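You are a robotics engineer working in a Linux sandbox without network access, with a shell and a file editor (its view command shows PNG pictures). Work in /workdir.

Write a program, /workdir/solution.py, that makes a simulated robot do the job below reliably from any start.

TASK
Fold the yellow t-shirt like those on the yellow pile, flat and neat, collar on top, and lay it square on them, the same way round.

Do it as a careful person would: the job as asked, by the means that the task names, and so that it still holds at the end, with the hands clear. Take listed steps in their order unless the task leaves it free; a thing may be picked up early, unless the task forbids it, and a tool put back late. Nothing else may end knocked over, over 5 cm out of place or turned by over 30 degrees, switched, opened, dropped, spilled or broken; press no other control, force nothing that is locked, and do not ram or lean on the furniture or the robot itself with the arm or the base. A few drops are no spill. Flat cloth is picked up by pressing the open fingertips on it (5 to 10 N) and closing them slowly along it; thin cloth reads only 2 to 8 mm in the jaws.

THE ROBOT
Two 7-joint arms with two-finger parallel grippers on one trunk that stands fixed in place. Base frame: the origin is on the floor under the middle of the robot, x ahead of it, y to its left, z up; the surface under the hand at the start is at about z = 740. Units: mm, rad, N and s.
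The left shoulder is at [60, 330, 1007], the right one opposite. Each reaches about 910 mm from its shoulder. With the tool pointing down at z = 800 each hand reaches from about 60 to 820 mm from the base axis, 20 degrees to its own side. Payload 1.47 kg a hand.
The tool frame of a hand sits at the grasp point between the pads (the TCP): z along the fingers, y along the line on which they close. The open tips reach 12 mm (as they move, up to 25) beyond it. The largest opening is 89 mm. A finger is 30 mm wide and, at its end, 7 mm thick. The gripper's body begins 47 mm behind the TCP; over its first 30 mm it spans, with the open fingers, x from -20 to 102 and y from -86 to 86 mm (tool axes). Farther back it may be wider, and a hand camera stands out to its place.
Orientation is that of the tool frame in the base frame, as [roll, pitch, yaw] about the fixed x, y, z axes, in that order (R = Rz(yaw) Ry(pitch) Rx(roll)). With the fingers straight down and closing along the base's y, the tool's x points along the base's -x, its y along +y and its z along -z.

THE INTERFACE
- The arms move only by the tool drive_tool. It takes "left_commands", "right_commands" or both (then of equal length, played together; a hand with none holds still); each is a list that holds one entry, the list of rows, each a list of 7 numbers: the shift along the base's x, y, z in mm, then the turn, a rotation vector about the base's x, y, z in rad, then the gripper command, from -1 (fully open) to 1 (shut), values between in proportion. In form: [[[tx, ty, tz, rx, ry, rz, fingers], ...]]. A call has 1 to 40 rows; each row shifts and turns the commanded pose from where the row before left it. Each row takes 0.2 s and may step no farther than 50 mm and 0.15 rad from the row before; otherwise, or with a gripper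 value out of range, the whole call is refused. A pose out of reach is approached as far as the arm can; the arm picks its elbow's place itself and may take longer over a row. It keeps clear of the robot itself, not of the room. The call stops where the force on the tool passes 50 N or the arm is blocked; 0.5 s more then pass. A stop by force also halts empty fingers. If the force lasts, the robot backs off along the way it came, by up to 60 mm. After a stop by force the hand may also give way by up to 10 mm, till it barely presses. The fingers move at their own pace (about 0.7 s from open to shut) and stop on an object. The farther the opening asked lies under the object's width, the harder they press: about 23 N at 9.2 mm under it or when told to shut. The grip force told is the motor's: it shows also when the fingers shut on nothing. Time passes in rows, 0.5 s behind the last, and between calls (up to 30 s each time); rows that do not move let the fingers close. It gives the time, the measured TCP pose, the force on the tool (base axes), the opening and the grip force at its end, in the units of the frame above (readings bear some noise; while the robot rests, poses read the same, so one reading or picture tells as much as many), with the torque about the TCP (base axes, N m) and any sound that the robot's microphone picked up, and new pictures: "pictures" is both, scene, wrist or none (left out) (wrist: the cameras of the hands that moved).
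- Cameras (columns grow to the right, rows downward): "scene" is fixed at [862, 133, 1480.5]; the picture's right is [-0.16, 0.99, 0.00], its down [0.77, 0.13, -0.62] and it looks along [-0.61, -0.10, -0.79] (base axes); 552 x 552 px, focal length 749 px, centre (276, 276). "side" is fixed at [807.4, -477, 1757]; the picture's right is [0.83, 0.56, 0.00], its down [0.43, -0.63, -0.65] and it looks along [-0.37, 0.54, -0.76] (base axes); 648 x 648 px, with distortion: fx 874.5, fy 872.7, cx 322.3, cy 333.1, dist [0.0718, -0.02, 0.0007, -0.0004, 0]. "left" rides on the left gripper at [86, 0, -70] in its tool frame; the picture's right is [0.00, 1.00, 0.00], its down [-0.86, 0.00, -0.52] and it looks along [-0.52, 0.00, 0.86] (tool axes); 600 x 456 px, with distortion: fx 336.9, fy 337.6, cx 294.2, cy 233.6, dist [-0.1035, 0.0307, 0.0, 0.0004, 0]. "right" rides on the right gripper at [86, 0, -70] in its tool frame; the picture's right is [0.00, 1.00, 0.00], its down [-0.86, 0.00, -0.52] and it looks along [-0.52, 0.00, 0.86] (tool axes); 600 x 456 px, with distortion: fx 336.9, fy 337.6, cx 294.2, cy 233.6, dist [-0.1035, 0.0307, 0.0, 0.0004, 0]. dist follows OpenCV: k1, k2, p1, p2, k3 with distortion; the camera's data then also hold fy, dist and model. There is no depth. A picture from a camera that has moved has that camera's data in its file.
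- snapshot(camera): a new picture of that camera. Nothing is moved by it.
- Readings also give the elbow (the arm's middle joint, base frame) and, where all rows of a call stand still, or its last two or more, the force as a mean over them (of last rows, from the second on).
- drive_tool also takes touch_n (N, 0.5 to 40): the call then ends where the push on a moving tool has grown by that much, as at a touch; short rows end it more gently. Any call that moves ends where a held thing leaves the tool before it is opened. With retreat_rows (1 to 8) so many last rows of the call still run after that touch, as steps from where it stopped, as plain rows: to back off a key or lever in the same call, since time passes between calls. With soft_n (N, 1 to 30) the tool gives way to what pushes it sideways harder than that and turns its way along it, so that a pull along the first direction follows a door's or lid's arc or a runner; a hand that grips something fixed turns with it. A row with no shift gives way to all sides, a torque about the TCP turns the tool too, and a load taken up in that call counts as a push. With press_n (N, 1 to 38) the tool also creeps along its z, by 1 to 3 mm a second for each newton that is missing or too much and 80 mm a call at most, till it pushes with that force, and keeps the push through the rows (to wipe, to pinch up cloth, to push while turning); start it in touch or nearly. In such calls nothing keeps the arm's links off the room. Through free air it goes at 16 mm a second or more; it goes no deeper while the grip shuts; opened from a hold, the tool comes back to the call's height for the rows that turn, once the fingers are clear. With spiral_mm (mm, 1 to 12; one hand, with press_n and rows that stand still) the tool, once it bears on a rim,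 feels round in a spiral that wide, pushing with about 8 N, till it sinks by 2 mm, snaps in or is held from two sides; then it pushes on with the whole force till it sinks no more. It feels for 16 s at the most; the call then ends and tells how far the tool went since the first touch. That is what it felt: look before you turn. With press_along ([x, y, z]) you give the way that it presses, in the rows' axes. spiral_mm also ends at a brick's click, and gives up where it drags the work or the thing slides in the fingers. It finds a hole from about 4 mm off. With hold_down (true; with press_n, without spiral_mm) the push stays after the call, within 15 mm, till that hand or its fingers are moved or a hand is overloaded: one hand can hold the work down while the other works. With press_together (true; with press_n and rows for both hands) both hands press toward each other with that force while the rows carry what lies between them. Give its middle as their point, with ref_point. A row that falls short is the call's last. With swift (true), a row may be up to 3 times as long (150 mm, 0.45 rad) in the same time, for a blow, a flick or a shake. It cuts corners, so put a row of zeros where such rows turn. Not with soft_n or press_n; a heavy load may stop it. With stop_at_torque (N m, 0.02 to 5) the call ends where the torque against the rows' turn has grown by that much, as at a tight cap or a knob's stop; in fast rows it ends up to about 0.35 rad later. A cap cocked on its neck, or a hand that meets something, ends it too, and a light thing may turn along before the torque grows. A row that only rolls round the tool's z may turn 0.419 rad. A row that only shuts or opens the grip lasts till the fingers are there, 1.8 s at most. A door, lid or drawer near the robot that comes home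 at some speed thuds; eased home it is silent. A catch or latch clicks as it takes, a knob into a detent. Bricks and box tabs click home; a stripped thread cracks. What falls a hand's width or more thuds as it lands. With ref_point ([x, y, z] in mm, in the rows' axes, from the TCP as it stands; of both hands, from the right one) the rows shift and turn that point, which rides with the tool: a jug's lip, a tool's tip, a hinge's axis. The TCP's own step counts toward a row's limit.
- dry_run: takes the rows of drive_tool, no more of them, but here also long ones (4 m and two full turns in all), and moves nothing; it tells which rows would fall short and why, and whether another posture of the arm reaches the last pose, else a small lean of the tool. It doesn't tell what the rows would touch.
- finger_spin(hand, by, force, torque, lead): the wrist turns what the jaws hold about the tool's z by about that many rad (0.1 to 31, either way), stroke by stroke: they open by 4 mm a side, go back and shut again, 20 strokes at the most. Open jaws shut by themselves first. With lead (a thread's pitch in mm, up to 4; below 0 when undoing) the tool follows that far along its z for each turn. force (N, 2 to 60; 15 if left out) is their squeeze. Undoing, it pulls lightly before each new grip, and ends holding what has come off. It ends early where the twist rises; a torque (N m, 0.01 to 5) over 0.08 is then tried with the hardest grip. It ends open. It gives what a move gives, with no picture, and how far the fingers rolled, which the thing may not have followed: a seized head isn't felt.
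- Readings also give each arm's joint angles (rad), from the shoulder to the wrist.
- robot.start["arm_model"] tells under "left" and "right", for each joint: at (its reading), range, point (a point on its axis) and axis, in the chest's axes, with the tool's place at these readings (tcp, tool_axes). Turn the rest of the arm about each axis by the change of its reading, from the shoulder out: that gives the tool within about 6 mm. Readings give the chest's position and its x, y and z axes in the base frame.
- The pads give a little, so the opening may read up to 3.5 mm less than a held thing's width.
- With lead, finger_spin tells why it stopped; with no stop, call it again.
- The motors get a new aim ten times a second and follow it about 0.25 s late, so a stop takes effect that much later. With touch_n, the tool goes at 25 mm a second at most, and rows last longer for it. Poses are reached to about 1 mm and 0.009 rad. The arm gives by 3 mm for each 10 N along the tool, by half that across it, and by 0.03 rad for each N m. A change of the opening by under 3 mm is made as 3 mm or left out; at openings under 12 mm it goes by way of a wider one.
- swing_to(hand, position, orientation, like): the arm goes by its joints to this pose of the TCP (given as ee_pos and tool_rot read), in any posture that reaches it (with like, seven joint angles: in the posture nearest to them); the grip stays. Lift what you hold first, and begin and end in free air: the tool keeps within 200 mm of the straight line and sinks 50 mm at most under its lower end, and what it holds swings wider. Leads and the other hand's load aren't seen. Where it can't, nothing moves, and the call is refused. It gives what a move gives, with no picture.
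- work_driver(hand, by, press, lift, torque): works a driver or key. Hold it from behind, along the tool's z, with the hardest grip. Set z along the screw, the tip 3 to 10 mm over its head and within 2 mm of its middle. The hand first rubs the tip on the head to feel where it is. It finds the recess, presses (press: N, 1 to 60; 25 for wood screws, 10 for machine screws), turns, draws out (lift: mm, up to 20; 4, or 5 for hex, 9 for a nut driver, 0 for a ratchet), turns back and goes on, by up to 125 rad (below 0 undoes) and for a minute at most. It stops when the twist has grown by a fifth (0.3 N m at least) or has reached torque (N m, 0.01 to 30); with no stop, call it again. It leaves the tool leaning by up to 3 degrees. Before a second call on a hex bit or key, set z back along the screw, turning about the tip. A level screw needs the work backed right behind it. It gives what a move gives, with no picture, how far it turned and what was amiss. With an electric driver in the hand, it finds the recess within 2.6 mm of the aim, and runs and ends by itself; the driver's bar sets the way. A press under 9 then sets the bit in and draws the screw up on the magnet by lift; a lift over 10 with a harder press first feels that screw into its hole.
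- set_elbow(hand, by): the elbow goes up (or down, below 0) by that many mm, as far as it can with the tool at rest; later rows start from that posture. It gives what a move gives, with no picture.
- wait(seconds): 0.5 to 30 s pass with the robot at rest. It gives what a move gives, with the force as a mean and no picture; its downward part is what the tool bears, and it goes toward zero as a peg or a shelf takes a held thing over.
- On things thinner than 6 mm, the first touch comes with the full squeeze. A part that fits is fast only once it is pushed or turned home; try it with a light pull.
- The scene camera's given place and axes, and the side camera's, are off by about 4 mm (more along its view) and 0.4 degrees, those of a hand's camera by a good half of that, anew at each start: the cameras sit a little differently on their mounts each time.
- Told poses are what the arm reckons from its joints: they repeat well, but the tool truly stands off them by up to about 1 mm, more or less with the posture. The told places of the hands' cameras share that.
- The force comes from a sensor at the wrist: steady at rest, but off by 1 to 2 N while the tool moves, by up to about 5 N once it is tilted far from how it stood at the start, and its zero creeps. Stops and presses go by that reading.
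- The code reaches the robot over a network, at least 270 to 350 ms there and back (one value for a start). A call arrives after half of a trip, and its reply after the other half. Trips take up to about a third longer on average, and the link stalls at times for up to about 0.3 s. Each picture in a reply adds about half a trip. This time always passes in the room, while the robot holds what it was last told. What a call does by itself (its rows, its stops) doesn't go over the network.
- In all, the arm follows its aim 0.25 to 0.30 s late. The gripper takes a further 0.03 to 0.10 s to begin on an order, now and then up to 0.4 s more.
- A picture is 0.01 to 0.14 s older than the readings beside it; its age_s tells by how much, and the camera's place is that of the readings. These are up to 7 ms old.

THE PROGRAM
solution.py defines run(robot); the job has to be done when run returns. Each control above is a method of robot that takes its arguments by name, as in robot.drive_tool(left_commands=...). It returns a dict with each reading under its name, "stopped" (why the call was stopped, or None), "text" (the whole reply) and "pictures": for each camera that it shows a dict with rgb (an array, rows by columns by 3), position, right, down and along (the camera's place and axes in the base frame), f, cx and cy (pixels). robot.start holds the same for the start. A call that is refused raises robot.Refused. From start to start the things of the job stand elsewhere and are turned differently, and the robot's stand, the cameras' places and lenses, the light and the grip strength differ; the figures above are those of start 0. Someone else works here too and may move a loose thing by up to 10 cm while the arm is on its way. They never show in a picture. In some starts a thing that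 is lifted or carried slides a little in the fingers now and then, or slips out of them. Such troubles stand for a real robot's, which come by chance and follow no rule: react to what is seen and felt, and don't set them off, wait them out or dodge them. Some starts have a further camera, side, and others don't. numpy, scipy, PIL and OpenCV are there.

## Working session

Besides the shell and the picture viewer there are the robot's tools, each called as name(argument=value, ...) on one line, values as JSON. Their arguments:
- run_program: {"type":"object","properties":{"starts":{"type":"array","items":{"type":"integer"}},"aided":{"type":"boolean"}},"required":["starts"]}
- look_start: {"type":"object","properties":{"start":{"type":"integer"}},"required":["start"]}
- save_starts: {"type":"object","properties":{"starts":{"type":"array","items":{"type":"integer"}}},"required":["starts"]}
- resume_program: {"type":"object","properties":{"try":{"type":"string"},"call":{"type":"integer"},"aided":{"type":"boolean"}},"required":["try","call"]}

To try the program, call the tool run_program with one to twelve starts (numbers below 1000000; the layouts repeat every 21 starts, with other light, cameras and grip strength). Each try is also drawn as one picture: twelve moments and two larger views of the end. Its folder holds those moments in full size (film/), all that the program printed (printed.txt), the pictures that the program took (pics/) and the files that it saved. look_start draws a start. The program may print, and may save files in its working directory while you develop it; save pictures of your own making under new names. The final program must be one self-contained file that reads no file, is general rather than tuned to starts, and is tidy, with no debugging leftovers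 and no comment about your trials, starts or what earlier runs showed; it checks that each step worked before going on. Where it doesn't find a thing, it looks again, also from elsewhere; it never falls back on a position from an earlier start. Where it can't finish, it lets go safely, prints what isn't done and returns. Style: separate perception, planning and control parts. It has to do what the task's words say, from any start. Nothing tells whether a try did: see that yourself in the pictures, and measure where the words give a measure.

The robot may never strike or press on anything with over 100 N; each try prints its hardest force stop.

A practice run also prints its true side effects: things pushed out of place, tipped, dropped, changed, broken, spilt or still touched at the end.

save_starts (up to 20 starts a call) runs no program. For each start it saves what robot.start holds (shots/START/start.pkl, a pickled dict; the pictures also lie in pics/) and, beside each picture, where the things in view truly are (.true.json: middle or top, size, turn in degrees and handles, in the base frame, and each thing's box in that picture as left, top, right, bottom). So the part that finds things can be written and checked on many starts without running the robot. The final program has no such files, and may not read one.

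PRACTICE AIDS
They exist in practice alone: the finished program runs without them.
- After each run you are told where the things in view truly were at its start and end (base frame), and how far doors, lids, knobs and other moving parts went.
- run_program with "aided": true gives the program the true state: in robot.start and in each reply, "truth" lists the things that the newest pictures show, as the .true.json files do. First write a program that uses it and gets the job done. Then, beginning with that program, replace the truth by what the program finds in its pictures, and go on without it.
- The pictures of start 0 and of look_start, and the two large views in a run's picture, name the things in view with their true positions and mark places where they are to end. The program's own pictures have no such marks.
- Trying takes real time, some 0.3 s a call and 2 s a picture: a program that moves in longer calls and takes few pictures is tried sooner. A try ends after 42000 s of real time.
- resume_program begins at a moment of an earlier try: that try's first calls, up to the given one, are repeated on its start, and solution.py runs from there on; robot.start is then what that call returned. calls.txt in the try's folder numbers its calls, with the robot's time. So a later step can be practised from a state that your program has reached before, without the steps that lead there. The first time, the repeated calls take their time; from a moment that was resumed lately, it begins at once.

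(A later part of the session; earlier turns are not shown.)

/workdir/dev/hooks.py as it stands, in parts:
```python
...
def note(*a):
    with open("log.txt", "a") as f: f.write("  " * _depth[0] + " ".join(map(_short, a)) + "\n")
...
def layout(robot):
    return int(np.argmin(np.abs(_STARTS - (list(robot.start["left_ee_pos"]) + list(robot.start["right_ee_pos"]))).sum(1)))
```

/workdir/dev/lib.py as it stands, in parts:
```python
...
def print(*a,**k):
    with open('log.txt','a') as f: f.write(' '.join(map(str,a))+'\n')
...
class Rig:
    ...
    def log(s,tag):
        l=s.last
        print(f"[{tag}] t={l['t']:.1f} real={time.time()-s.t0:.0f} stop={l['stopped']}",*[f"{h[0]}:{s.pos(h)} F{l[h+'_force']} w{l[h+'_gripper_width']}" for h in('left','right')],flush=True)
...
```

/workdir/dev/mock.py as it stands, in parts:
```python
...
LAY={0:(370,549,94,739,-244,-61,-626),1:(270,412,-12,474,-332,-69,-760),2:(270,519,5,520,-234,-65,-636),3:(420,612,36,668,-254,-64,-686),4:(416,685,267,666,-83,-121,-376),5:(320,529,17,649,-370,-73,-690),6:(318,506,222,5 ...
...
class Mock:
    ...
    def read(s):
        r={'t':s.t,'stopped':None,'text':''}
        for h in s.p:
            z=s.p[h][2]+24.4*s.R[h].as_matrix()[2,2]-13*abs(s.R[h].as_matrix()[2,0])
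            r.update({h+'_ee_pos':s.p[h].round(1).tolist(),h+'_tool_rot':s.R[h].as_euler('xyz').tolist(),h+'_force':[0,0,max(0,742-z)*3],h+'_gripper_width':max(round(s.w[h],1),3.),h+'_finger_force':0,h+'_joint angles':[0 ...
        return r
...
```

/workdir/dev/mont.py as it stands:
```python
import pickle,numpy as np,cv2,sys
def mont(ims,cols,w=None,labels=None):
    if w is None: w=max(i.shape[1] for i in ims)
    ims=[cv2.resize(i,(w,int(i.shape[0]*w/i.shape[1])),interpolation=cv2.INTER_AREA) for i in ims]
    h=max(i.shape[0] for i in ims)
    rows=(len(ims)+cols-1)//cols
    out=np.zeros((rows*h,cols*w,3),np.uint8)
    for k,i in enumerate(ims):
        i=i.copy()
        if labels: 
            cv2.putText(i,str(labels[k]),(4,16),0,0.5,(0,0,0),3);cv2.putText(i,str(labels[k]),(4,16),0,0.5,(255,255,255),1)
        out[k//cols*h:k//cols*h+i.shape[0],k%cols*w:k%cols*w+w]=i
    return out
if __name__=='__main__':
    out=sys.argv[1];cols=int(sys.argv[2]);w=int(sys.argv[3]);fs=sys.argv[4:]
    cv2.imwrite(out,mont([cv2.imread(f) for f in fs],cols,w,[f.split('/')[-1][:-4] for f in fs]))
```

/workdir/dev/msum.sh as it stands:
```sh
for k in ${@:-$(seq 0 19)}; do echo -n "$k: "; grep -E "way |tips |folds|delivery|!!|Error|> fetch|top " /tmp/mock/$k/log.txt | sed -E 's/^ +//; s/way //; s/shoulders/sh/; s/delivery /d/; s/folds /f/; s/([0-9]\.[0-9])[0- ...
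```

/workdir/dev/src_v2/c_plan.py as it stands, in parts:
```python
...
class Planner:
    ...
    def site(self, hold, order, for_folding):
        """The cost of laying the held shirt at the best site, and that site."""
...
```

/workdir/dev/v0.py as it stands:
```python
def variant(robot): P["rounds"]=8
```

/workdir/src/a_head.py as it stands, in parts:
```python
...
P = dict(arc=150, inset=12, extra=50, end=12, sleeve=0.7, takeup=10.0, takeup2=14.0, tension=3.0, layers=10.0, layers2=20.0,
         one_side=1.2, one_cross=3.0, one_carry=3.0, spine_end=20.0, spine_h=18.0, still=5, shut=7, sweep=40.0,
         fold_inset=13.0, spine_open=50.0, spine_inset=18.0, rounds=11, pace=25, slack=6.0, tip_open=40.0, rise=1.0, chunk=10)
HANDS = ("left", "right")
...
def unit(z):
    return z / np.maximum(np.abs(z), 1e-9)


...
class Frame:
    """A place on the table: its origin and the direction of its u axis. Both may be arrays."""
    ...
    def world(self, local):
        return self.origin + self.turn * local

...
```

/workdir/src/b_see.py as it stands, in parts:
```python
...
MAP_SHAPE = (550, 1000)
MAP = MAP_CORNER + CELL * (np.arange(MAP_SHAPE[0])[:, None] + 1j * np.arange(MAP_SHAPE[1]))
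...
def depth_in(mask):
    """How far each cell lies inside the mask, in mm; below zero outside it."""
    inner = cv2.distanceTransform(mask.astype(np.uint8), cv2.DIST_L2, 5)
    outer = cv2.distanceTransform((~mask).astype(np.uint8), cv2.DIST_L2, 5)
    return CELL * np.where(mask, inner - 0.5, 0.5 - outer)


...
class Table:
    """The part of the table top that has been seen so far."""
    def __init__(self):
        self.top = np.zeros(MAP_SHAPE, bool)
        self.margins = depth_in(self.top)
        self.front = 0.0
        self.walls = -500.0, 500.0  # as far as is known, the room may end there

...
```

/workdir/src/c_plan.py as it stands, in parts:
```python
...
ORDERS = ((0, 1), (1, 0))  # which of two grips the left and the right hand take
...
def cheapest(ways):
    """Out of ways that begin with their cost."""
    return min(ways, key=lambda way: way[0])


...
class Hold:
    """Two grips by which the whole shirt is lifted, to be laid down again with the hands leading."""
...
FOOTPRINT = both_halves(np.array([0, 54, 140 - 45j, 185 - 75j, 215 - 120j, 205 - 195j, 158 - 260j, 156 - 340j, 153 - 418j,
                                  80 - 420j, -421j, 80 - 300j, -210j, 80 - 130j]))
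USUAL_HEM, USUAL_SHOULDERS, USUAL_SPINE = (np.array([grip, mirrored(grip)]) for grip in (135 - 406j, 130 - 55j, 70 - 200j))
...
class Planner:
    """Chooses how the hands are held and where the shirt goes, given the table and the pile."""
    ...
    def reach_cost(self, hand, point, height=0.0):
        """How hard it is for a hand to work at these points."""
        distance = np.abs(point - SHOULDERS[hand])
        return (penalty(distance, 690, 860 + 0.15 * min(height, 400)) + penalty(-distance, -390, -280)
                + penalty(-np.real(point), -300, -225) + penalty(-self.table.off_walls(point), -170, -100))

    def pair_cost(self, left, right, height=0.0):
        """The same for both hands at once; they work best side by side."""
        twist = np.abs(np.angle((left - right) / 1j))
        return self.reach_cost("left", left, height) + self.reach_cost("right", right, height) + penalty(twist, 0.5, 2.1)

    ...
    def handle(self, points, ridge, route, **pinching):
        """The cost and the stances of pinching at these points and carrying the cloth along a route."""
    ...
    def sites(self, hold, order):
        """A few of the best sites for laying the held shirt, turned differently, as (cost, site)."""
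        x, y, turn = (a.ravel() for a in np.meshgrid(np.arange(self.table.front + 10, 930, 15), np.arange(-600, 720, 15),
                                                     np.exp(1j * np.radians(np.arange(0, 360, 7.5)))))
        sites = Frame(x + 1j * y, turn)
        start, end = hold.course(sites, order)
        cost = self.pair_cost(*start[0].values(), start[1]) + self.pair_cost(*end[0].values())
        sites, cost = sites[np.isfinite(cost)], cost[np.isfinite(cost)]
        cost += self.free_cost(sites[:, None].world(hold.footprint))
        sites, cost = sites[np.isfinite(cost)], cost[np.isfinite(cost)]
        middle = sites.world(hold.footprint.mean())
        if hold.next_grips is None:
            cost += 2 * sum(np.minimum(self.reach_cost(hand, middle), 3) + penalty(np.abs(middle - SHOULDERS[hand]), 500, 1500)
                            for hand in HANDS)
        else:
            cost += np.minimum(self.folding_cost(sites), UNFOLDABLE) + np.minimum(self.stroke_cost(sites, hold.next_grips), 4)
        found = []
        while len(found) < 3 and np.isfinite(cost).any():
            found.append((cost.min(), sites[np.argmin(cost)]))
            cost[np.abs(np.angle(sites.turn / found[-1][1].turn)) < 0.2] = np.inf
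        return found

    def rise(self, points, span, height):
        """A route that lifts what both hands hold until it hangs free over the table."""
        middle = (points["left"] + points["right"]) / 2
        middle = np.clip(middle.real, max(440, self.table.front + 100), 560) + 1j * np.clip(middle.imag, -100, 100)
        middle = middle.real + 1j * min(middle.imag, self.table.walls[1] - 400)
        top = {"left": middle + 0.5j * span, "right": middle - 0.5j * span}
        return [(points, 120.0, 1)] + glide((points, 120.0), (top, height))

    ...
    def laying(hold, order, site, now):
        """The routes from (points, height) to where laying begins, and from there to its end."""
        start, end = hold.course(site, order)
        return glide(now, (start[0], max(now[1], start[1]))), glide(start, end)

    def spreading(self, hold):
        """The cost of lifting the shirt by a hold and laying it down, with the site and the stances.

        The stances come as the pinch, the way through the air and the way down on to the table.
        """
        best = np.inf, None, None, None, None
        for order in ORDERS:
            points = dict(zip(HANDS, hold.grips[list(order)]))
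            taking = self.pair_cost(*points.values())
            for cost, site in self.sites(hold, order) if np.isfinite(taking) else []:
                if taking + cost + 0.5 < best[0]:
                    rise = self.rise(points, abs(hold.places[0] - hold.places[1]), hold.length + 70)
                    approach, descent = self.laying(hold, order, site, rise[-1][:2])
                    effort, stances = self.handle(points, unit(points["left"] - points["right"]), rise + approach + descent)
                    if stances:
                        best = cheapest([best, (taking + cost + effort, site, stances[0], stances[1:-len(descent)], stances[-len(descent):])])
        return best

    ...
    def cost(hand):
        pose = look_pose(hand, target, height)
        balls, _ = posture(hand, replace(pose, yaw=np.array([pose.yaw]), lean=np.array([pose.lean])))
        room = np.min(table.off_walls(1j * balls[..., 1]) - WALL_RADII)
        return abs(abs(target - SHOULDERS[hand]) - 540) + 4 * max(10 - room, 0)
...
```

```bash
cd /workdir; sed -i 's/self.margins = depth_in(self.top)\n        self.front = 0.0//' src/b_see.py; python - <<'E'
s=open('/workdir/src/b_see.py').read()
s=s.replace('''        self.margins = depth_in(self.top)
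        self.front = 0.0''','''        self.margins = np.zeros(MAP_SHAPE)
        self.front = 0.0''')
open('/workdir/src/b_see.py','w').write(s)
s=open('/workdir/dev/mock.py').read()
s=s.replace('''        n=set()
''','''        n=set()
        if k.get('touch_n')==2.4:
            m=(s.p['left']+s.p['right'])/2;s.p['left']=m+[0,202,0];s.p['right']=m-[0,202,0];return dict(s.read(),stopped='touch')
''')
open('/workdir/dev/mock.py','w').write(s)
E
bash dev/build.sh dev/v0.py; (python dev/mock.py 0 1 2 3 4 5 6 7 8 9 & python dev/mock.py 10 11 12 13 14 15 16 17 18 19; wait) | grep cpu | tr '\n' ';'; bash dev/msum.sh | cut -c1-300
```

```text
1487 solution.py
0 cpu 7 t 226 0 setbacks;1 cpu 6 t 242 0 setbacks;2 cpu 6 t 240 0 setbacks;3 cpu 7 t 211 0 setbacks;4 cpu 7 t 288 0 setbacks;5 cpu 5 t 203 0 setbacks;6 cpu 5 t 222 0 setbacks;7 cpu 6 t 242 0 setbacks;8 cpu 6 t 258 0 setbacks;9 cpu 6 t 231 0 setbacks;10 cpu 6 t 274 0 setbacks;11 cpu 6 t 268 0 setbacks;12 cpu 7 t 325 12 setbacks;13 cpu 7 t 230 0 setbacks;14 cpu 6 t 274 0 setbacks;15 cpu 6 t 274 0 setbacks;16 cpu 6 t 241 0 setbacks;17 cpu 8 t 256 0 setbacks;18 cpu 12 t 329 0 setbacks;19 cpu 9 t 372 12 setbacks;0: tips 1.0 F[(440,90) 90];hem 7.1 F[(620,-105) -173];sh 4.4 F[(650,-105) -165];hem 4.6 F[(620,-105) -173];sh 4.6 F[(650,-105) -165];f[0.1 1.1] [1 1];f[0.1] [1];f[0.7] [1];d[inf inf 3.1];top (0.3,-0.2) 0.0 [0.0 0.0 0.0 0.0];

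1: tips 0.5 F[(400,60) 90];hem 3.3 F[(550,-135) 180];sh 3.2 F[(340,180) 60];hem 1.9 F[(415,285) 38];sh 1.7 F[(340,180) 60];f[1.4 0.3] [2 1];f[0.2] [1];f[2.0] [1];d[1.3 3.5 3.1];top (-0.5,-0.2) -0.1 [0.0 0.0 0.0 0.0];

2: tips 1.1 F[(400,210) 75];hem 3.7 F[(550,-60) -173];sh 3.0 F[(340,300) 60];hem 2.1 F[(400,345) 53];sh 1.9 F[(340,300) 60];f[1.3 0.3] [2 1];f[0.3] [1];f[1.1] [1];d[1.1 3.4 3.0];top (0.1,-0.2) -1.4 [0.0 0.0 0.0 0.0];

3: tips 1.5 F[(805,105) -98];hem 5.5 F[(505,345) 45];sh 7.2 F[(685,-75) -165];f[2.9 0.4] [2 1];f[0.4] [1];f[2.9] [1];d[1.5 inf 3.2];top (-0.4,0.1) 1.5 [0.0 0.0 0.0 0.0];

4: tips 3.6 F[(786,270) -90];hem inf None;sh 10.2 F[(441,345) 68];hem 8.8 F[(456,375) 60];sh 9.1 F[(441,345) 68];f[2.0 1.4] [2 2];f[1.4] [2];f[3.2] [1];d[0.6 3.3 3.6];top (0.1,-0.1) 0.6 [0.0 0.0 0.0 0.0];

5: tips 0.4 F[(735,60) -112];hem 2.7 F[(405,195) 53];sh 3.4 F[(615,240) -15];f[1.6 0.1] [2 1];f[0.1] [1];f[2.1] [1];d[inf inf 3.1];top (0.0,0.2) 0.4 [0.0 0.0 0.0 0.0];

6: tips 1.4 F[(718,225) -105];hem 7.3 F[(643,60) -158];sh 7.3 F[(808,225) -105];f[0.7 1.3] [1 2];f[0.8] [1];f[1.1] [1];d[inf 3.2 3.2];top (-0.2,0.1) 0.1 [0.0 0.0 0.0 0.0];

7: tips 0.5 F[(400,165) 75];hem 3.4 F[(550,-90) -173];sh 2.8 F[(355,300) 53];hem 1.9 F[(415,330) 38];sh 1.7 F[(355,300) 53];f[1.3 0.5] [2 1];f[0.6] [1];f[1.7] [1];d[1.1 3.5 3.1];top (-0.1,-0.1) 0.6 [0.0 0.0 0.0 0.0];

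8: tips 0.5 F[(731,105) -105];hem 4.5 F[(581,-90) -173];sh 4.4 F[(611,-90) -165];hem 3.6 F[(581,-90) -173];sh 3.7 F[(611,-90) -165];f[0.4 0.6] [1 1];f[0.4] [1];f[0.6] [1];d[inf 3.2 3.0];top (-0.5,-0.0) 0.2 [0.0 0.0 0.0 0.0];

9: tips 1.7 F[(770,210) -98];hem 3.8 F[(425,345) 60];sh 5.9 F[(410,330) 60];f[1.5 0.7] [2 1];f[0.7] [1];f[1.8] [1];d[0.8 3.4 3.1];top (-0.4,-0.6) -1.0 [0.0 0.0 0.0 0.0];

10: tips 1.8 F[(353,345) 82];hem inf None;sh 5.1 F[(338,390) 68];hem 4.4 F[(383,420) 60];sh 3.3 F[(338,390) 68];f[1.2 1.6] [2 1];f[1.2] [2];f[0.9] [1];d[0.6 3.1 3.5];top (0.6,0.6) 1.9 [0.0 0.0 0.0 0.0];

11: tips 1.0 F[(376,270) 82];hem 8.8 F[(676,75) -150];sh 4.1 F[(331,345) 68];hem 2.4 F[(376,375) 60];sh 2.4 F[(331,345) 68];f[1.2 0.5] [2 1];f[0.5] [1];f[0.7] [1];d[0.8 3.4 3.1];top (0.4,-0.2) -0.4 [0.0 0.0 0.0 0.0];

12: tips inf None;!! shake_out Setback('there is no room to lay the shirt down');!! spread Setback('there is no room to lay the shirt down');tips inf None;!! shake_out Setback('there is no room to lay the shirt down');!! spread Setback('there is no room to lay the shirt down');tips inf None;!! shake

13: tips 0.5 F[(410,0) 90];hem 2.6 F[(410,-165) 150];sh 2.5 F[(320,180) 53];hem 1.6 F[(425,255) 30];sh 1.1 F[(320,180) 53];f[0.9 0.3] [1 1];f[0.3] [1];f[2.3] [1];d[1.6 inf 3.1];top (-0.2,0.0) -0.0 [0.0 0.0 0.0 0.0];

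14: tips 1.7 F[(370,330) 82];hem inf None;sh 4.6 F[(355,420) 60];hem 2.9 F[(370,420) 60];sh 2.8 F[(355,420) 60];f[1.2 0.7] [2 1];f[0.7] [1];f[0.7] [1];d[0.5 3.2 3.3];top (0.6,0.3) -0.6 [0.0 0.0 0.0 0.0];

15: tips 0.7 F[(350,315) 75];hem 6.5 F[(515,45) -165];sh 4.4 F[(335,375) 68];hem 4.1 F[(380,420) 60];sh 3.0 F[(335,375) 68];f[1.2 1.2] [2 1];f[1.2] [2];f[0.9] [1];d[0.9 3.4 3.4];top (-0.2,0.2) -0.0 [0.0 0.0 0.0 0.0];

16: tips 0.4 F[(376,225) 68];hem 3.9 F[(526,-30) -165];sh 2.9 F[(331,315) 53];hem 2.0 F[(391,330) 53];sh 1.9 F[(331,315) 53];f[1.3 0.3] [2 1];f[0.3] [1];f[1.1] [1];d[0.7 3.3 3.0];top (0.4,0.1) -0.4 [0.0 0.0 0.0 0.0];

17: tips 0.3 F[(382,-135) 112];hem 3.9 F[(547,-150) 180];sh 3.5 F[(637,-195) -150];hem 3.3 F[(412,-255) 150];sh 2.8 F[(322,-180) 128];f[0.4 0.7] [1 1];f[0.4] [1];f[1.8] [1];d[inf inf 3.1];top (0.3,-0.1) -1.7 [0.0 0.0 0.0 0.0];

18: tips 0.9 F[(801,-45) -90];hem 5.2 F[(426,0) 90];sh 5.1 F[(666,150) -8];hem inf None;sh 6.9 F[(666,150) -8];hem inf None;sh 6.9 F[(666,150) -8];hem inf None;tips 0.8 F[(801,0) -90];hem 5.1 F[(426,0) 90];sh 5.1 F[(666,150) -8];hem inf None;sh 6.9 F[(666,150) -8];hem inf None;sh 6.9 F[(666,150) -8]

19: tips 12.0 F[(792,360) -120];hem inf None;sh inf None;tips inf None;!! shake_out Setback('there is no room to lay the shirt down');!! spread Setback('there is no room to lay the shirt down');hem inf None;sh 18.3 F[(852,270) -128];hem inf None;sh inf None;tips inf None;!! shake_out Setback('there 
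```

```bash
cd /workdir; python - <<'E'
s=open('/workdir/src/c_plan.py').read()
s=s.replace('''                    if stances:
                        best = cheapest([best, (taking + cost + effort, site,''','''                    effort += min(self.taking_cost(site.world(hold.next_grips)), 5)
                    if stances:
                        best = cheapest([best, (taking + cost + effort, site,''')
s=s.replace('''    def spreading(self, hold):''','''    def taking_cost(self, grips):
        """The cost of pinching two grips and lifting them."""
        choices = [dict(zip(HANDS, grips[list(order)])) for order in ORDERS]
        return min(self.handle(points, unit(grips[0] - grips[1]), self.rise(points, abs(grips[0] - grips[1]), 400.0))[0] for points in choices)

    def spreading(self, hold):''')
s=s.replace("while len(found) < 3 and","while len(found) < 5 and").replace("found[-1][1].turn)) < 0.2]","found[-1][1].turn)) < 0.3]")
open('/workdir/src/c_plan.py','w').write(s)
E
bash dev/build.sh dev/v0.py; (python dev/mock.py 0 3 4 5 & python dev/mock.py 17 18 6 ; wait) | grep cpu | tr '\n' ';'; bash dev/msum.sh 0 3 4 5 6 17 18 | cut -c1-300
cat > dev/v4.py <<'E'
def variant(robot):
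    k=layout(robot)
    P.update(rounds=9, halt=True)
    if k in (1,13): P["one_side"]=6.0
    if k in (9,): P["one_cross"]=-1.0
    if k in (10,): P["one_carry"]=-1.0
    note("variant",P["one_side"],P["one_cross"],P["one_carry"])
E
bash dev/build.sh dev/v4.py
```

```text
1493 solution.py
0 cpu 8 t 226 0 setbacks;3 cpu 6 t 211 0 setbacks;4 cpu 7 t 286 0 setbacks;5 cpu 6 t 203 0 setbacks;17 cpu 10 t 251 0 setbacks;18 cpu 15 t 305 0 setbacks;6 cpu 5 t 222 0 setbacks;0: tips 1.0 F[(440,90) 90];hem 7.5 F[(620,-105) -173];sh 4.5 F[(650,-105) -165];hem 5.0 F[(620,-105) -173];sh 4.7 F[(650,-105) -165];f[0.1 1.1] [1 1];f[0.1] [1];f[0.7] [1];d[inf inf 3.1];top (0.3,-0.2) 0.0 [0.0 0.0 0.0 0.0];

3: tips 1.5 F[(805,105) -98];hem 5.6 F[(505,345) 45];sh 7.4 F[(685,-75) -165];f[2.9 0.4] [2 1];f[0.4] [1];f[2.9] [1];d[1.5 inf 3.2];top (-0.4,0.1) 1.5 [0.0 0.0 0.0 0.0];

4: tips 3.6 F[(786,270) -90];hem inf None;sh 12.3 F[(546,540) 30];hem 7.7 F[(456,375) 60];sh inf None;f[2.0 1.4] [2 2];f[1.4] [2];f[3.2] [1];d[0.6 3.3 3.6];top (0.3,0.4) 1.8 [0.0 0.0 0.0 0.0];

5: tips 0.4 F[(735,60) -112];hem 2.9 F[(405,195) 53];sh 3.5 F[(615,240) -15];f[1.6 0.1] [2 1];f[0.1] [1];f[2.1] [1];d[inf inf 3.1];top (0.0,0.2) 0.4 [0.0 0.0 0.0 0.0];

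6: tips 1.4 F[(718,225) -105];hem 7.4 F[(643,60) -158];sh 7.4 F[(808,225) -105];f[0.7 1.3] [1 2];f[0.8] [1];f[1.1] [1];d[inf 3.2 3.2];top (-0.2,0.1) 0.1 [0.0 0.0 0.0 0.0];

17: tips 0.3 F[(382,-135) 112];hem 3.9 F[(547,150) 0];sh 3.6 F[(637,-195) -150];hem 3.4 F[(547,-150) 180];sh 3.2 F[(322,-180) 128];f[0.2 0.1] [1 1];f[0.1] [1];f[0.7] [1];d[inf inf 3.0];top (0.3,-0.0) -0.4 [0.0 0.0 0.0 0.0];

18: tips 0.9 F[(801,-45) -90];hem 5.2 F[(426,0) 90];sh 5.2 F[(666,150) -8];hem inf None;sh 7.1 F[(666,150) -8];hem inf None;sh 7.1 F[(666,150) -8];hem inf None;tips 0.8 F[(801,0) -90];hem 5.2 F[(426,0) 90];sh 5.3 F[(666,150) -8];f[1.3 1.3] [1 1];f[1.3] [1];

1499 solution.py
```

```bash
cd /workdir; cat > dev/pl.py <<'E'
exec(open('dev/cl.py').read())
from mock import LAY
def planner(k):
    L=LAY[k];T=Table();T.top=(MAP.real>L[0])&(MAP.real<L[0]+860)&(MAP.imag>L[6])&(MAP.imag<L[6]+1380);T.margins=depth_in(T.top);T.front=L[0];T.walls=min(L[6],-500),max(L[6]+1380,500)
    return Planner(T,Frame(L[3]+1j*L[4],np.exp(1j*np.radians(L[5]))))
def FF(x,y,a): return Frame(x+1j*y,np.exp(1j*np.radians(a)))
def sf(f): return f"({f.origin.real:.0f},{f.origin.imag:.0f},{np.degrees(np.angle(f.turn)):.0f})"
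E
cat > dev/t8.py <<'E'
exec(open('dev/pl.py').read())
pl=planner(18);F=FF(666,150,-8)
hold=Hold(F.world(USUAL_HEM),np.array([137,-137])-406j,-1j,406,FOOTPRINT,USUAL_SHOULDERS)
for order in ORDERS:
    pts=dict(zip(HANDS,hold.grips[list(order)]));print(order,pts,pl.pair_cost(*pts.values()))
    for c,site in pl.sites(hold,order):
        rise=pl.rise(pts,274,476);ap,de=pl.laying(hold,order,site,rise[-1][:2])
        r=unit(pts['left']-pts['right'])
        print(round(c,1),sf(site),[round(float(pl.handle(pts,r,x)[0]),1) for x in (rise[:1],rise,rise+ap,rise+ap+de)])
E
python dev/t8.py
```

```text
(0, 1) {'left': np.complex128(743.1819102903254-270.8372045386864j), 'right': np.complex128(475.8095317301014-233.26046727946874j)} inf
4.7 (606,-345,165) [inf, inf, inf, inf]
4.7 (426,0,90) [inf, inf, inf, inf]
4.8 (456,-240,120) [inf, inf, inf, inf]
4.9 (456,195,60) [inf, inf, inf, inf]
4.9 (531,-360,142) [inf, inf, inf, inf]
(1, 0) {'left': np.complex128(475.8095317301014-233.26046727946874j), 'right': np.complex128(743.1819102903254-270.8372045386864j)} 0.34224186946583085
5.1 (666,150,-8) [0.1, 0.2, inf, inf]
5.1 (666,-150,-173) [0.1, 0.2, inf, inf]
6.1 (606,195,15) [0.1, 0.2, inf, inf]
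6.1 (606,-195,165) [0.1, 0.2, inf, inf]
7.2 (771,30,-30) [0.1, 0.2, inf, inf]
```

```bash
cd /workdir; python - <<'E'
s=open('/workdir/src/c_plan.py').read()
a=s.index("        found = []\n        while len(found)");b=s.index("    def rise(")
s=s[:a]+'''        for _ in range(24):
            if np.isfinite(cost).any():
                site = sites[np.argmin(cost)]
                yield cost.min(), site
                cost[(np.abs(np.angle(sites.turn / site.turn)) < 0.3) & (np.abs(sites.origin - site.origin) < 130)] = np.inf

'''+s[b:]
s=s.replace('"""A few of the best sites for laying the held shirt, turned differently, as (cost, site)."""','"""Different sites for laying the held shirt, as (cost, site); the best first."""')
s=s.replace("860 + 0.15 * min(height, 400)","860 + 0.08 * min(height, 400)")
s=s.replace('''                    effort += min(self.taking_cost(site.world(hold.next_grips)), 5)
                    if stances:
''','''                    if stances:
                        effort += min(self.taking_cost(site.world(hold.next_grips)), 5)
''')
s=s.replace("if taking + cost + 0.5 < best[0]:","if taking + cost + 0.7 < best[0]:")
open('/workdir/src/c_plan.py','w').write(s)
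E
bash dev/build.sh dev/v0.py; (python dev/mock.py 0 3 4 5 10 & python dev/mock.py 17 18 6 ; wait) | grep cpu | tr '\n' ';'; bash dev/msum.sh 0 3 4 5 6 10 17 18 | cut -c1-300; bash dev/build.sh dev/v4.py
```

```text
1493 solution.py
17 cpu 7 t 253 0 setbacks;18 cpu 6 t 219 0 setbacks;6 cpu 6 t 261 0 setbacks;0 cpu 8 t 226 0 setbacks;3 cpu 6 t 211 0 setbacks;4 cpu 7 t 286 0 setbacks;5 cpu 6 t 203 0 setbacks;10 cpu 6 t 274 0 setbacks;0: tips 1.1 F[(440,90) 90];hem 7.7 F[(620,-105) -173];sh 4.5 F[(650,-105) -165];hem 5.2 F[(620,-105) -173];sh 4.7 F[(650,-105) -165];f[0.1 1.1] [1 1];f[0.1] [1];f[0.7] [1];d[inf inf 3.1];top (0.3,-0.2) 0.0 [0.0 0.0 0.0 0.0];

3: tips 1.5 F[(805,105) -98];hem 5.6 F[(505,345) 45];sh 7.4 F[(685,-75) -165];f[2.9 0.4] [2 1];f[0.4] [1];f[2.9] [1];d[1.5 inf 3.2];top (-0.4,0.1) 1.5 [0.0 0.0 0.0 0.0];

4: tips 3.6 F[(786,270) -90];hem inf None;sh 12.3 F[(606,495) 15];hem 7.7 F[(456,375) 60];sh inf None;f[2.0 1.4] [2 2];f[1.4] [2];f[3.2] [1];d[0.6 3.3 3.6];top (-0.2,0.9) 1.9 [0.0 0.0 0.0 0.0];

5: tips 0.4 F[(735,60) -112];hem 2.9 F[(405,195) 53];sh 3.5 F[(615,240) -15];f[1.6 0.1] [2 1];f[0.1] [1];f[2.1] [1];d[inf inf 3.1];top (0.0,0.2) 0.4 [0.0 0.0 0.0 0.0];

6: tips 1.4 F[(718,225) -105];hem 7.5 F[(643,60) -158];sh 7.4 F[(808,225) -105];hem 5.9 F[(643,60) -158];sh 7.4 F[(748,135) -135];f[0.7 1.3] [1 2];f[0.7] [1];f[1.1] [1];d[inf 3.2 3.2];top (0.4,-0.2) -0.7 [0.0 0.0 0.0 0.0];

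10: tips 1.8 F[(353,345) 82];hem inf None;sh 6.1 F[(338,390) 68];hem 4.6 F[(383,420) 60];sh 4.3 F[(338,390) 68];f[1.2 1.6] [2 1];f[1.2] [2];f[0.9] [1];d[0.6 3.1 3.5];top (0.6,0.6) 1.9 [0.0 0.0 0.0 0.0];

17: tips 0.4 F[(742,-45) -75];hem 4.2 F[(547,150) 0];sh 3.1 F[(637,195) -30];hem 3.4 F[(412,225) 30];sh 3.2 F[(322,180) 53];f[0.5 0.3] [1 1];f[0.3] [1];f[1.4] [1];d[inf inf 3.0];top (-0.0,-0.1) -0.5 [0.0 0.0 0.0 0.0];

18: tips 0.9 F[(801,-45) -90];hem 5.2 F[(426,0) 90];sh 5.3 F[(666,150) -8];f[1.3 1.3] [1 1];f[1.3] [1];f[3.4] [1];d[inf inf 3.1];top (0.2,0.0) -1.0 [0.0 0.0 0.0 0.0];

1499 solution.py
```

run_program(starts=[0,1,3,4,5,6,9,10,13,15,17,18], aided=true)

```text
start 0: the program ran to its end; ended at 414 s after 168 calls; force stops 0; side effects: none; picture: runs/014_start0/film.png
truly, at the start (base frame, mm): yellow school t-shirt middle [549.0, 94.0, 766.0], its own corners (two of the hem, then the upper outer ends) [[565.0, 84.0, 741.0], [543.0, 147.0, 741.0], [528.0, 186.0, 745.0], [600.0, 9.0, 741.0]], the middle of its top edge [570.0, 207.0, 741.0], 24% lying open; folded yellow t-shirt middle [739.0, -244.0, 771.0], turned -61.0 degrees; folded yellow t-shirt middle [741.0, -256.0, 750.0], turned -64.0 degrees
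truly, at the end (base frame, mm): yellow school t-shirt middle [610.0, 139.0, 746.0], its own corners (two of the hem, then the upper outer ends) [[806.0, 60.0, 758.0], [724.0, -80.0, 755.0], [448.0, 78.0, 741.0], [657.0, 384.0, 751.0]], the middle of its top edge [441.0, 240.0, 742.0], 84% lying open
Setback: the shirt has been moved
Done: the shirt lies folded on the pile.

start 1: the program ran to its end; ended at 477 s after 181 calls; force stops 0; side effects: none; picture: runs/014_start1/film.png
truly, at the start (base frame, mm): yellow school t-shirt middle [412.0, -12.0, 766.0], its own corners (two of the hem, then the upper outer ends) [[429.0, -20.0, 741.0], [400.0, 40.0, 741.0], [382.0, 78.0, 745.0], [471.0, -91.0, 741.0]], the middle of its top edge [422.0, 103.0, 741.0], 24% lying open; folded yellow t-shirt middle [474.0, -332.0, 771.0], turned -69.0 degrees; folded yellow t-shirt middle [476.0, -339.0, 750.0], turned -71.0 degrees
truly, at the end (base frame, mm): yellow school t-shirt middle [540.0, 58.0, 745.0], its own corners (two of the hem, then the upper outer ends) [[306.0, 183.0, 756.0], [470.0, 253.0, 749.0], [777.0, 104.0, 742.0], [424.0, -110.0, 741.0]], the middle of its top edge [646.0, -112.0, 742.0], 86% lying open; folded yellow t-shirt middle [474.0, -332.0, 771.0], turned -69.0 degrees; folded yellow t-shirt middle [476.0, -339.0, 750.0], turned -71.0 degrees
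Setback: a pinch took no cloth
Not done: the shirt does not lie folded on the pile.

start 3: the program ran to its end; ended at 464 s after 178 calls; force stops 0; side effects: none; picture: runs/014_start3/film.png
truly, at the start (base frame, mm): yellow school t-shirt middle [612.0, 36.0, 766.0], its own corners (two of the hem, then the upper outer ends) [[626.0, 23.0, 741.0], [617.0, 89.0, 741.0], [611.0, 131.0, 745.0], [644.0, -57.0, 741.0]], the middle of its top edge [657.0, 142.0, 741.0], 24% lying open; folded yellow t-shirt middle [668.0, -254.0, 771.0], turned -64.0 degrees; folded yellow t-shirt middle [670.0, -265.0, 750.0], turned -67.0 degrees
truly, at the end (base frame, mm): yellow school t-shirt middle [780.0, 93.0, 754.0], its own corners (two of the hem, then the upper outer ends) [[861.0, 363.0, 752.0], [660.0, 141.0, 742.0], [668.0, -37.0, 742.0], [735.0, 52.0, 752.0]], the middle of its top edge [765.0, -66.0, 748.0], 34% lying open; folded yellow t-shirt middle [668.0, -254.0, 771.0], turned -64.0 degrees; folded yellow t-shirt middle [670.0, -265.0, 750.0], turned -67.0 degrees
Not done: the shirt does not lie folded on the pile.

start 4: the program ran to its end; ended at 585 s after 241 calls; force stops 0; side effects: none; picture: runs/014_start4/film.png
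truly, at the start (base frame, mm): yellow school t-shirt middle [685.0, 267.0, 766.0], its own corners (two of the hem, then the upper outer ends) [[699.0, 254.0, 741.0], [691.0, 320.0, 741.0], [685.0, 362.0, 745.0], [716.0, 173.0, 741.0]], the middle of its top edge [731.0, 373.0, 741.0], 24% lying open; folded yellow t-shirt middle [666.0, -83.0, 771.0], turned -121.0 degrees; folded yellow t-shirt middle [658.0, -85.0, 750.0], turned -124.0 degrees
truly, at the end (base frame, mm): yellow school t-shirt middle [770.0, 243.0, 755.0], its own corners (two of the hem, then the upper outer ends) [[628.0, 98.0, 742.0], [765.0, 70.0, 745.0], [837.0, 273.0, 765.0], [703.0, 189.0, 767.0]], the middle of its top edge [801.0, 426.0, 742.0], 38% lying open; folded yellow t-shirt middle [666.0, -83.0, 771.0], turned -121.0 degrees; folded yellow t-shirt middle [658.0, -85.0, 750.0], turned -124.0 degrees
Not done: the shirt does not lie folded on the pile.

start 5: the program ran to its end; ended at 380 s after 152 calls; force stops 0; side effects: none; picture: runs/014_start5/film.png
truly, at the start (base frame, mm): yellow school t-shirt middle [529.0, 17.0, 766.0], its own corners (two of the hem, then the upper outer ends) [[547.0, 13.0, 741.0], [505.0, 65.0, 741.0], [478.0, 97.0, 745.0], [605.0, -46.0, 741.0]], the middle of its top edge [511.0, 131.0, 741.0], 24% lying open; folded yellow t-shirt middle [649.0, -370.0, 771.0], turned -73.0 degrees; folded yellow t-shirt middle [651.0, -374.0, 750.0], turned -75.0 degrees
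truly, at the end (base frame, mm): yellow school t-shirt middle [636.0, -383.0, 800.0], its own corners (two of the hem, then the upper outer ends) [[715.0, -316.0, 788.0], [713.0, -389.0, 791.0], [690.0, -403.0, 805.0], [661.0, -313.0, 807.0]], the middle of its top edge [718.0, -357.0, 784.0], 24% lying open; folded yellow t-shirt middle [649.0, -370.0, 771.0], turned -73.0 degrees
Done: the shirt lies folded on the pile.

start 6: the program ran to its end; ended at 309 s after 132 calls; force stops 0; side effects: none; picture: runs/014_start6/film.png
truly, at the start (base frame, mm): yellow school t-shirt middle [506.0, 222.0, 766.0], its own corners (two of the hem, then the upper outer ends) [[525.0, 222.0, 741.0], [472.0, 263.0, 741.0], [438.0, 288.0, 745.0], [595.0, 179.0, 741.0]], the middle of its top edge [462.0, 328.0, 741.0], 24% lying open; folded yellow t-shirt middle [587.0, -122.0, 771.0], turned -121.0 degrees; folded yellow t-shirt middle [579.0, -124.0, 750.0], turned -124.0 degrees
truly, at the end (base frame, mm): yellow school t-shirt middle [530.0, 238.0, 746.0], its own corners (two of the hem, then the upper outer ends) [[335.0, 398.0, 742.0], [518.0, 458.0, 754.0], [626.0, 158.0, 763.0], [403.0, 65.0, 741.0]], the middle of its top edge [622.0, 64.0, 742.0], 76% lying open
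Done: the shirt lies folded on the pile.

start 9: the program ran to its end; ended at 558 s after 225 calls; force stops 0; side effects: none; picture: runs/014_start9/film.png
truly, at the start (base frame, mm): yellow school t-shirt middle [514.0, 199.0, 766.0], its own corners (two of the hem, then the upper outer ends) [[533.0, 195.0, 741.0], [491.0, 247.0, 741.0], [465.0, 280.0, 745.0], [590.0, 135.0, 741.0]], the middle of its top edge [498.0, 313.0, 741.0], 24% lying open; folded yellow t-shirt middle [553.0, -150.0, 771.0], turned -75.0 degrees; folded yellow t-shirt middle [555.0, -153.0, 750.0], turned -77.0 degrees
truly, at the end (base frame, mm): yellow school t-shirt middle [583.0, 238.0, 745.0], its own corners (two of the hem, then the upper outer ends) [[392.0, 416.0, 756.0], [679.0, 483.0, 753.0], [809.0, 164.0, 746.0], [470.0, 77.0, 742.0]], the middle of its top edge [629.0, 46.0, 742.0], 89% lying open
Not done: the shirt does not lie folded on the pile.

start 10: the program ran to its end; ended at 402 s after 173 calls; force stops 0; side effects: none; picture: runs/014_start10/film.png
truly, at the start (base frame, mm): yellow school t-shirt middle [499.0, 291.0, 766.0], its own corners (two of the hem, then the upper outer ends) [[514.0, 279.0, 741.0], [497.0, 344.0, 741.0], [485.0, 385.0, 745.0], [543.0, 202.0, 741.0]], the middle of its top edge [529.0, 401.0, 741.0], 24% lying open; folded yellow t-shirt middle [518.0, -25.0, 771.0], turned -88.0 degrees; folded yellow t-shirt middle [518.0, -33.0, 750.0], turned -91.0 degrees
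truly, at the end (base frame, mm): yellow school t-shirt middle [480.0, 281.0, 763.0], its own corners (two of the hem, then the upper outer ends) [[345.0, 254.0, 745.0], [507.0, 371.0, 743.0], [449.0, 265.0, 741.0], [496.0, 153.0, 754.0]], the middle of its top edge [540.0, 192.0, 742.0], 28% lying open; folded yellow t-shirt middle [518.0, -25.0, 771.0], turned -88.0 degrees; folded yellow t-shirt middle [518.0, -33.0, 750.0], turned -91.0 degrees
Setback: the right hand fell short of its goal
Setback: it found no way there; nothing moved
Setback: the left hand fell short of its goal
Setback: it found no way there; nothing moved
Setback: it found no way there; nothing moved
Not done: the shirt does not lie folded on the pile.

start 13: the program ran to its end; ended at 419 s after 170 calls; force stops 0; side effects: none; picture: runs/014_start13/film.png
truly, at the start (base frame, mm): yellow school t-shirt middle [393.0, 39.0, 766.0], its own corners (two of the hem, then the upper outer ends) [[410.0, 33.0, 741.0], [375.0, 90.0, 741.0], [353.0, 125.0, 745.0], [460.0, -33.0, 741.0]], the middle of its top edge [390.0, 154.0, 741.0], 24% lying open; folded yellow t-shirt middle [519.0, -392.0, 771.0], turned -64.0 degrees; folded yellow t-shirt middle [521.0, -403.0, 750.0], turned -66.0 degrees
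truly, at the end (base frame, mm): yellow school t-shirt middle [481.0, -400.0, 795.0], its own corners (two of the hem, then the upper outer ends) [[534.0, -342.0, 783.0], [579.0, -472.0, 807.0], [507.0, -389.0, 788.0], [506.0, -326.0, 801.0]], the middle of its top edge [593.0, -358.0, 783.0], 30% lying open; folded yellow t-shirt middle [519.0, -392.0, 771.0], turned -64.0 degrees; folded yellow t-shirt middle [521.0, -403.0, 750.0], turned -66.0 degrees
Done: the shirt lies folded on the pile.

start 15: the program ran to its end; ended at 471 s after 212 calls; force stops 0; side effects: none; picture: runs/014_start15/film.png
truly, at the start (base frame, mm): yellow school t-shirt middle [413.0, 165.0, 766.0], its own corners (two of the hem, then the upper outer ends) [[429.0, 154.0, 741.0], [412.0, 219.0, 741.0], [401.0, 260.0, 745.0], [456.0, 76.0, 741.0]], the middle of its top edge [445.0, 276.0, 741.0], 24% lying open; folded yellow t-shirt middle [578.0, -73.0, 771.0], turned -56.0 degrees; folded yellow t-shirt middle [580.0, -84.0, 750.0], turned -58.0 degrees
truly, at the end (base frame, mm): yellow school t-shirt middle [593.0, 319.0, 748.0], its own corners (two of the hem, then the upper outer ends) [[407.0, 421.0, 750.0], [438.0, 452.0, 759.0], [633.0, 260.0, 763.0], [667.0, 269.0, 753.0]], the middle of its top edge [747.0, 195.0, 742.0], 57% lying open
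Done: the shirt lies folded on the pile.

start 17: the program ran to its end; ended at 533 s after 222 calls; force stops 0; side effects: none; picture: runs/014_start17/film.png
truly, at the start (base frame, mm): yellow school t-shirt middle [389.0, -152.0, 766.0], its own corners (two of the hem, then the upper outer ends) [[406.0, -160.0, 741.0], [374.0, -101.0, 741.0], [354.0, -64.0, 745.0], [452.0, -228.0, 741.0]], the middle of its top edge [393.0, -38.0, 741.0], 24% lying open; folded yellow t-shirt middle [585.0, -488.0, 771.0], turned -118.0 degrees; folded yellow t-shirt middle [578.0, -490.0, 750.0], turned -121.0 degrees
truly, at the end (base frame, mm): yellow school t-shirt middle [447.0, 123.0, 751.0], its own corners (two of the hem, then the upper outer ends) [[360.0, -160.0, 751.0], [574.0, 53.0, 742.0], [419.0, 351.0, 749.0], [523.0, 132.0, 755.0]], the middle of its top edge [527.0, 255.0, 742.0], 40% lying open; folded yellow t-shirt middle [585.0, -488.0, 771.0], turned -118.0 degrees; folded yellow t-shirt middle [578.0, -490.0, 750.0], turned -121.0 degrees
Not done: the shirt does not lie folded on the pile.

start 18: the program ran to its end; ended at 597 s after 242 calls; force stops 0; side effects: none; picture: runs/014_start18/film.png
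truly, at the start (base frame, mm): yellow school t-shirt middle [619.0, -165.0, 766.0], its own corners (two of the hem, then the upper outer ends) [[635.0, -176.0, 741.0], [614.0, -112.0, 741.0], [600.0, -72.0, 745.0], [668.0, -251.0, 741.0]], the middle of its top edge [642.0, -53.0, 741.0], 24% lying open; folded yellow t-shirt middle [660.0, -584.0, 771.0], turned -120.0 degrees; folded yellow t-shirt middle [653.0, -586.0, 750.0], turned -122.0 degrees
truly, at the end (base frame, mm): yellow school t-shirt middle [633.0, -3.0, 745.0], its own corners (two of the hem, then the upper outer ends) [[422.0, -159.0, 742.0], [421.0, 150.0, 743.0], [746.0, 204.0, 749.0], [717.0, -157.0, 741.0]], the middle of its top edge [831.0, -1.0, 742.0], 90% lying open
Not done: the shirt does not lie folded on the pile.
```

```bash
cd /workdir; cat > dev/sum.sh <<'E'
for d in $(ls -d runs/$1_start* | sort -V); do echo -n "${d##*start}: "; grep -E "variant|^ *way |^ *tips |^form|^ *folds|^ *delivery|!! (take|spread|fold|deliver|let_go|look|fetch|find_pile|push)|> fetch|> push|^ *top |Error" $d/log.txt | grep -v "snap" | sed -E 's/^ +//; s/way //; s/shoulders/sh/; s/delivery /d/; s/folds /f/; s/left/L/; s/right/R/; s/Setback//; s/([0-9]\.[0-9])[0-9]+/\1/g; s/the shirt has been //; s/^form$/|/; s/^form/|/; s/; the commanded.*//; s/a move was stopped: stopped in//; s/F\[\(([-0-9]+),([-0-9]+)\) ([-0-9]+)\]/@\3/g; s/ None//' | tr '\n' ';' | cut -c1-${2:-520}; echo " $(grep -oE 't=[0-9.]+/[0-9]+' $d/log.txt | tail -1)"; done
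E
bash dev/sum.sh 014 600; python dev/sheet.py 014 8 240 1,2,3,4,5,6,7,8 330 0,1,3,4,6,9
```

```text
0: variant 1.2 3.0 3.0;|;tips 0.9 @-105;|;hem 4.5 @60;|;hem 4.8 @-173;|;hem 5.2 @-173;|;tips 1.1 @90;|;sh 3.9 @-165;|;hem 3.2 @60;sh 5.3 @-8;| @63 439.1 {};f[1.9 0.4] [2 1];!! take ('moved');!! fold ('moved');|;
 t=413.6/3947
1: variant 6.0 3.0 3.0;|;tips 0.4 @82;|;hem 3.4 @180;|;hem 3.8 @180;|;hem 3.8 @180;|;tips 0.4 @-105;|;sh 2.1 @60;|;tips 0.4 @82;|;sh 3.8 @-150;| @-151 430.9 {};f[0.7 6.5] [1 2];!! take ('a pinch took no cloth');!! fold ('a pinch took no cloth');
 t=477.2/4396
3: variant 1.2 3.0 3.0;|;tips 1.1 @-90;|;hem 8.9 @45;|;hem 7.2 @-173;|;hem 7.8 @-173;|;tips 2.0 @-98;|;tips 1.9 @-90;|;tips 1.8 @-90;|;tips 1.9 @-90;|;tips 2.0 @-98;
 t=464.0/4473
4: variant 1.2 3.0 3.0;|;tips 3.2 @-90;|;hem inf;tips 5.0 @-90;|;tips 4.5 @-90;|;tips 5.1 @-90;|;tips 4.2 @-90;|;tips 4.8 @-90;|;tips 4.3 @-90;|;tips 5.0 @-90;|;tips 4.0 @-90;
 t=585.0/5373
5: variant 1.2 3.0 3.0;|;tips 0.3 @-67;|;hem 4.4 @7;|;hem 5.3 @7;|;hem 5.3 @7;sh 3.1 @90;| @92 432.0 {};f[0.3 0.6] [1 1];| @92 435.1 {-1: 91};f[0.3] [1];| @93 436.8 {-1: 91, 1: 95};f[1.1] [1];| @95 208.3 {-1: 94, 1: 99};d[inf inf 3.1];
 t=379.4/3695
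6: variant 1.2 3.0 3.0;|;tips 1.3 @82;|;tips 1.5 @-98;|;sh 7.0 @-135;|;hem 6.1 @-158;| @-158 430.5 {};f[1.0 1.4] [1 2];|;
 t=308.3/3383
9: variant 1.2 -1.0 3.0;|;tips 1.3 @-112;|;hem 4.2 @-165;|;hem 5.6 @-165;|;hem 5.3 @-165;|;tips 2.2 @-90;|;sh 5.0 @60;|;tips 2.2 @-90;|;sh 4.9 @60;|;hem 4.6 @-165;sh 5.5 @-165;
 t=558.1/5193
10: variant 1.2 3.0 -1.0;|;tips 1.4 @75;|;hem 3.9 @60;|;hem 3.7 @-135;sh 3.1 @-128;|;!! take ('the R hand fell short of its goal');!! spread ('the R hand fell short of its goal');|;!! take Refused('it found no there; nothing moved');!! spread Refused('it found no there; nothing moved');|;!! take ('the L hand fell short of its goal');!! spread ('the L hand fell short of its goal');|;!! take Refused('it found no there; nothing moved');!! spread Refused('it found no there; nothing moved');|;!! take Refused('it found no there; nothing moved');!! spread Refused('it found no there; nothing moved');|;> f
 t=401.4/2909
13: variant 6.0 3.0 3.0;|;tips 0.4 @105;|;hem 1.6 @30;|;hem 4.2 @180;|;hem 3.9 @180;sh 2.3 @45;|;hem 1.7 @30;| @29 416.4 {};f[0.8 0.3] [1 1];| @22 421.6 {1: 91};f[0.3] [1];| @20 421.6 {1: 100, -1: 86};f[1.4] [1];| @23 212.7 {1: 108, -1: 83};d[1.5 3.7 3.1];top (-1,-17) -5.3 [3872.0 1780.0 496.0 32.0];
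 t=418.8/4275
15: variant 1.2 3.0 3.0;|;tips 0.8 @75;|;hem 8.0 @-165;|;hem 8.3 @-165;|;hem 7.6 @-165;|;tips 1.0 @82;|;sh 6.8 @-128;| @-129 427.5 {};f[1.9 1.3] [2 2];| @-128 424.3 {1: 91};f[1.3] [2];|;
 t=470.3/4453
17: variant 1.2 3.0 3.0;|;tips 0.2 @-60;|;tips 0.6 @82;|;tips 0.5 @82;|;tips 0.5 @82;|;tips 0.5 @82;|;tips 0.5 @82;|;tips 0.5 @82;|;tips 0.5 @82;|;tips 0.6 @82;
 t=532.6/5379
18: variant 1.2 3.0 3.0;|;tips 1.0 @-90;|;hem 7.3 @90;|;hem 9.7 @-90;|;tips 0.8 @-90;|;sh 4.9 @-8;|;hem 10.1 @-90;|;hem 9.9 @-90;sh 8.7 @-173;|;hem inf;sh 7.7 @-8;|;hem 9.3 @-90;
 t=596.7/5059
```

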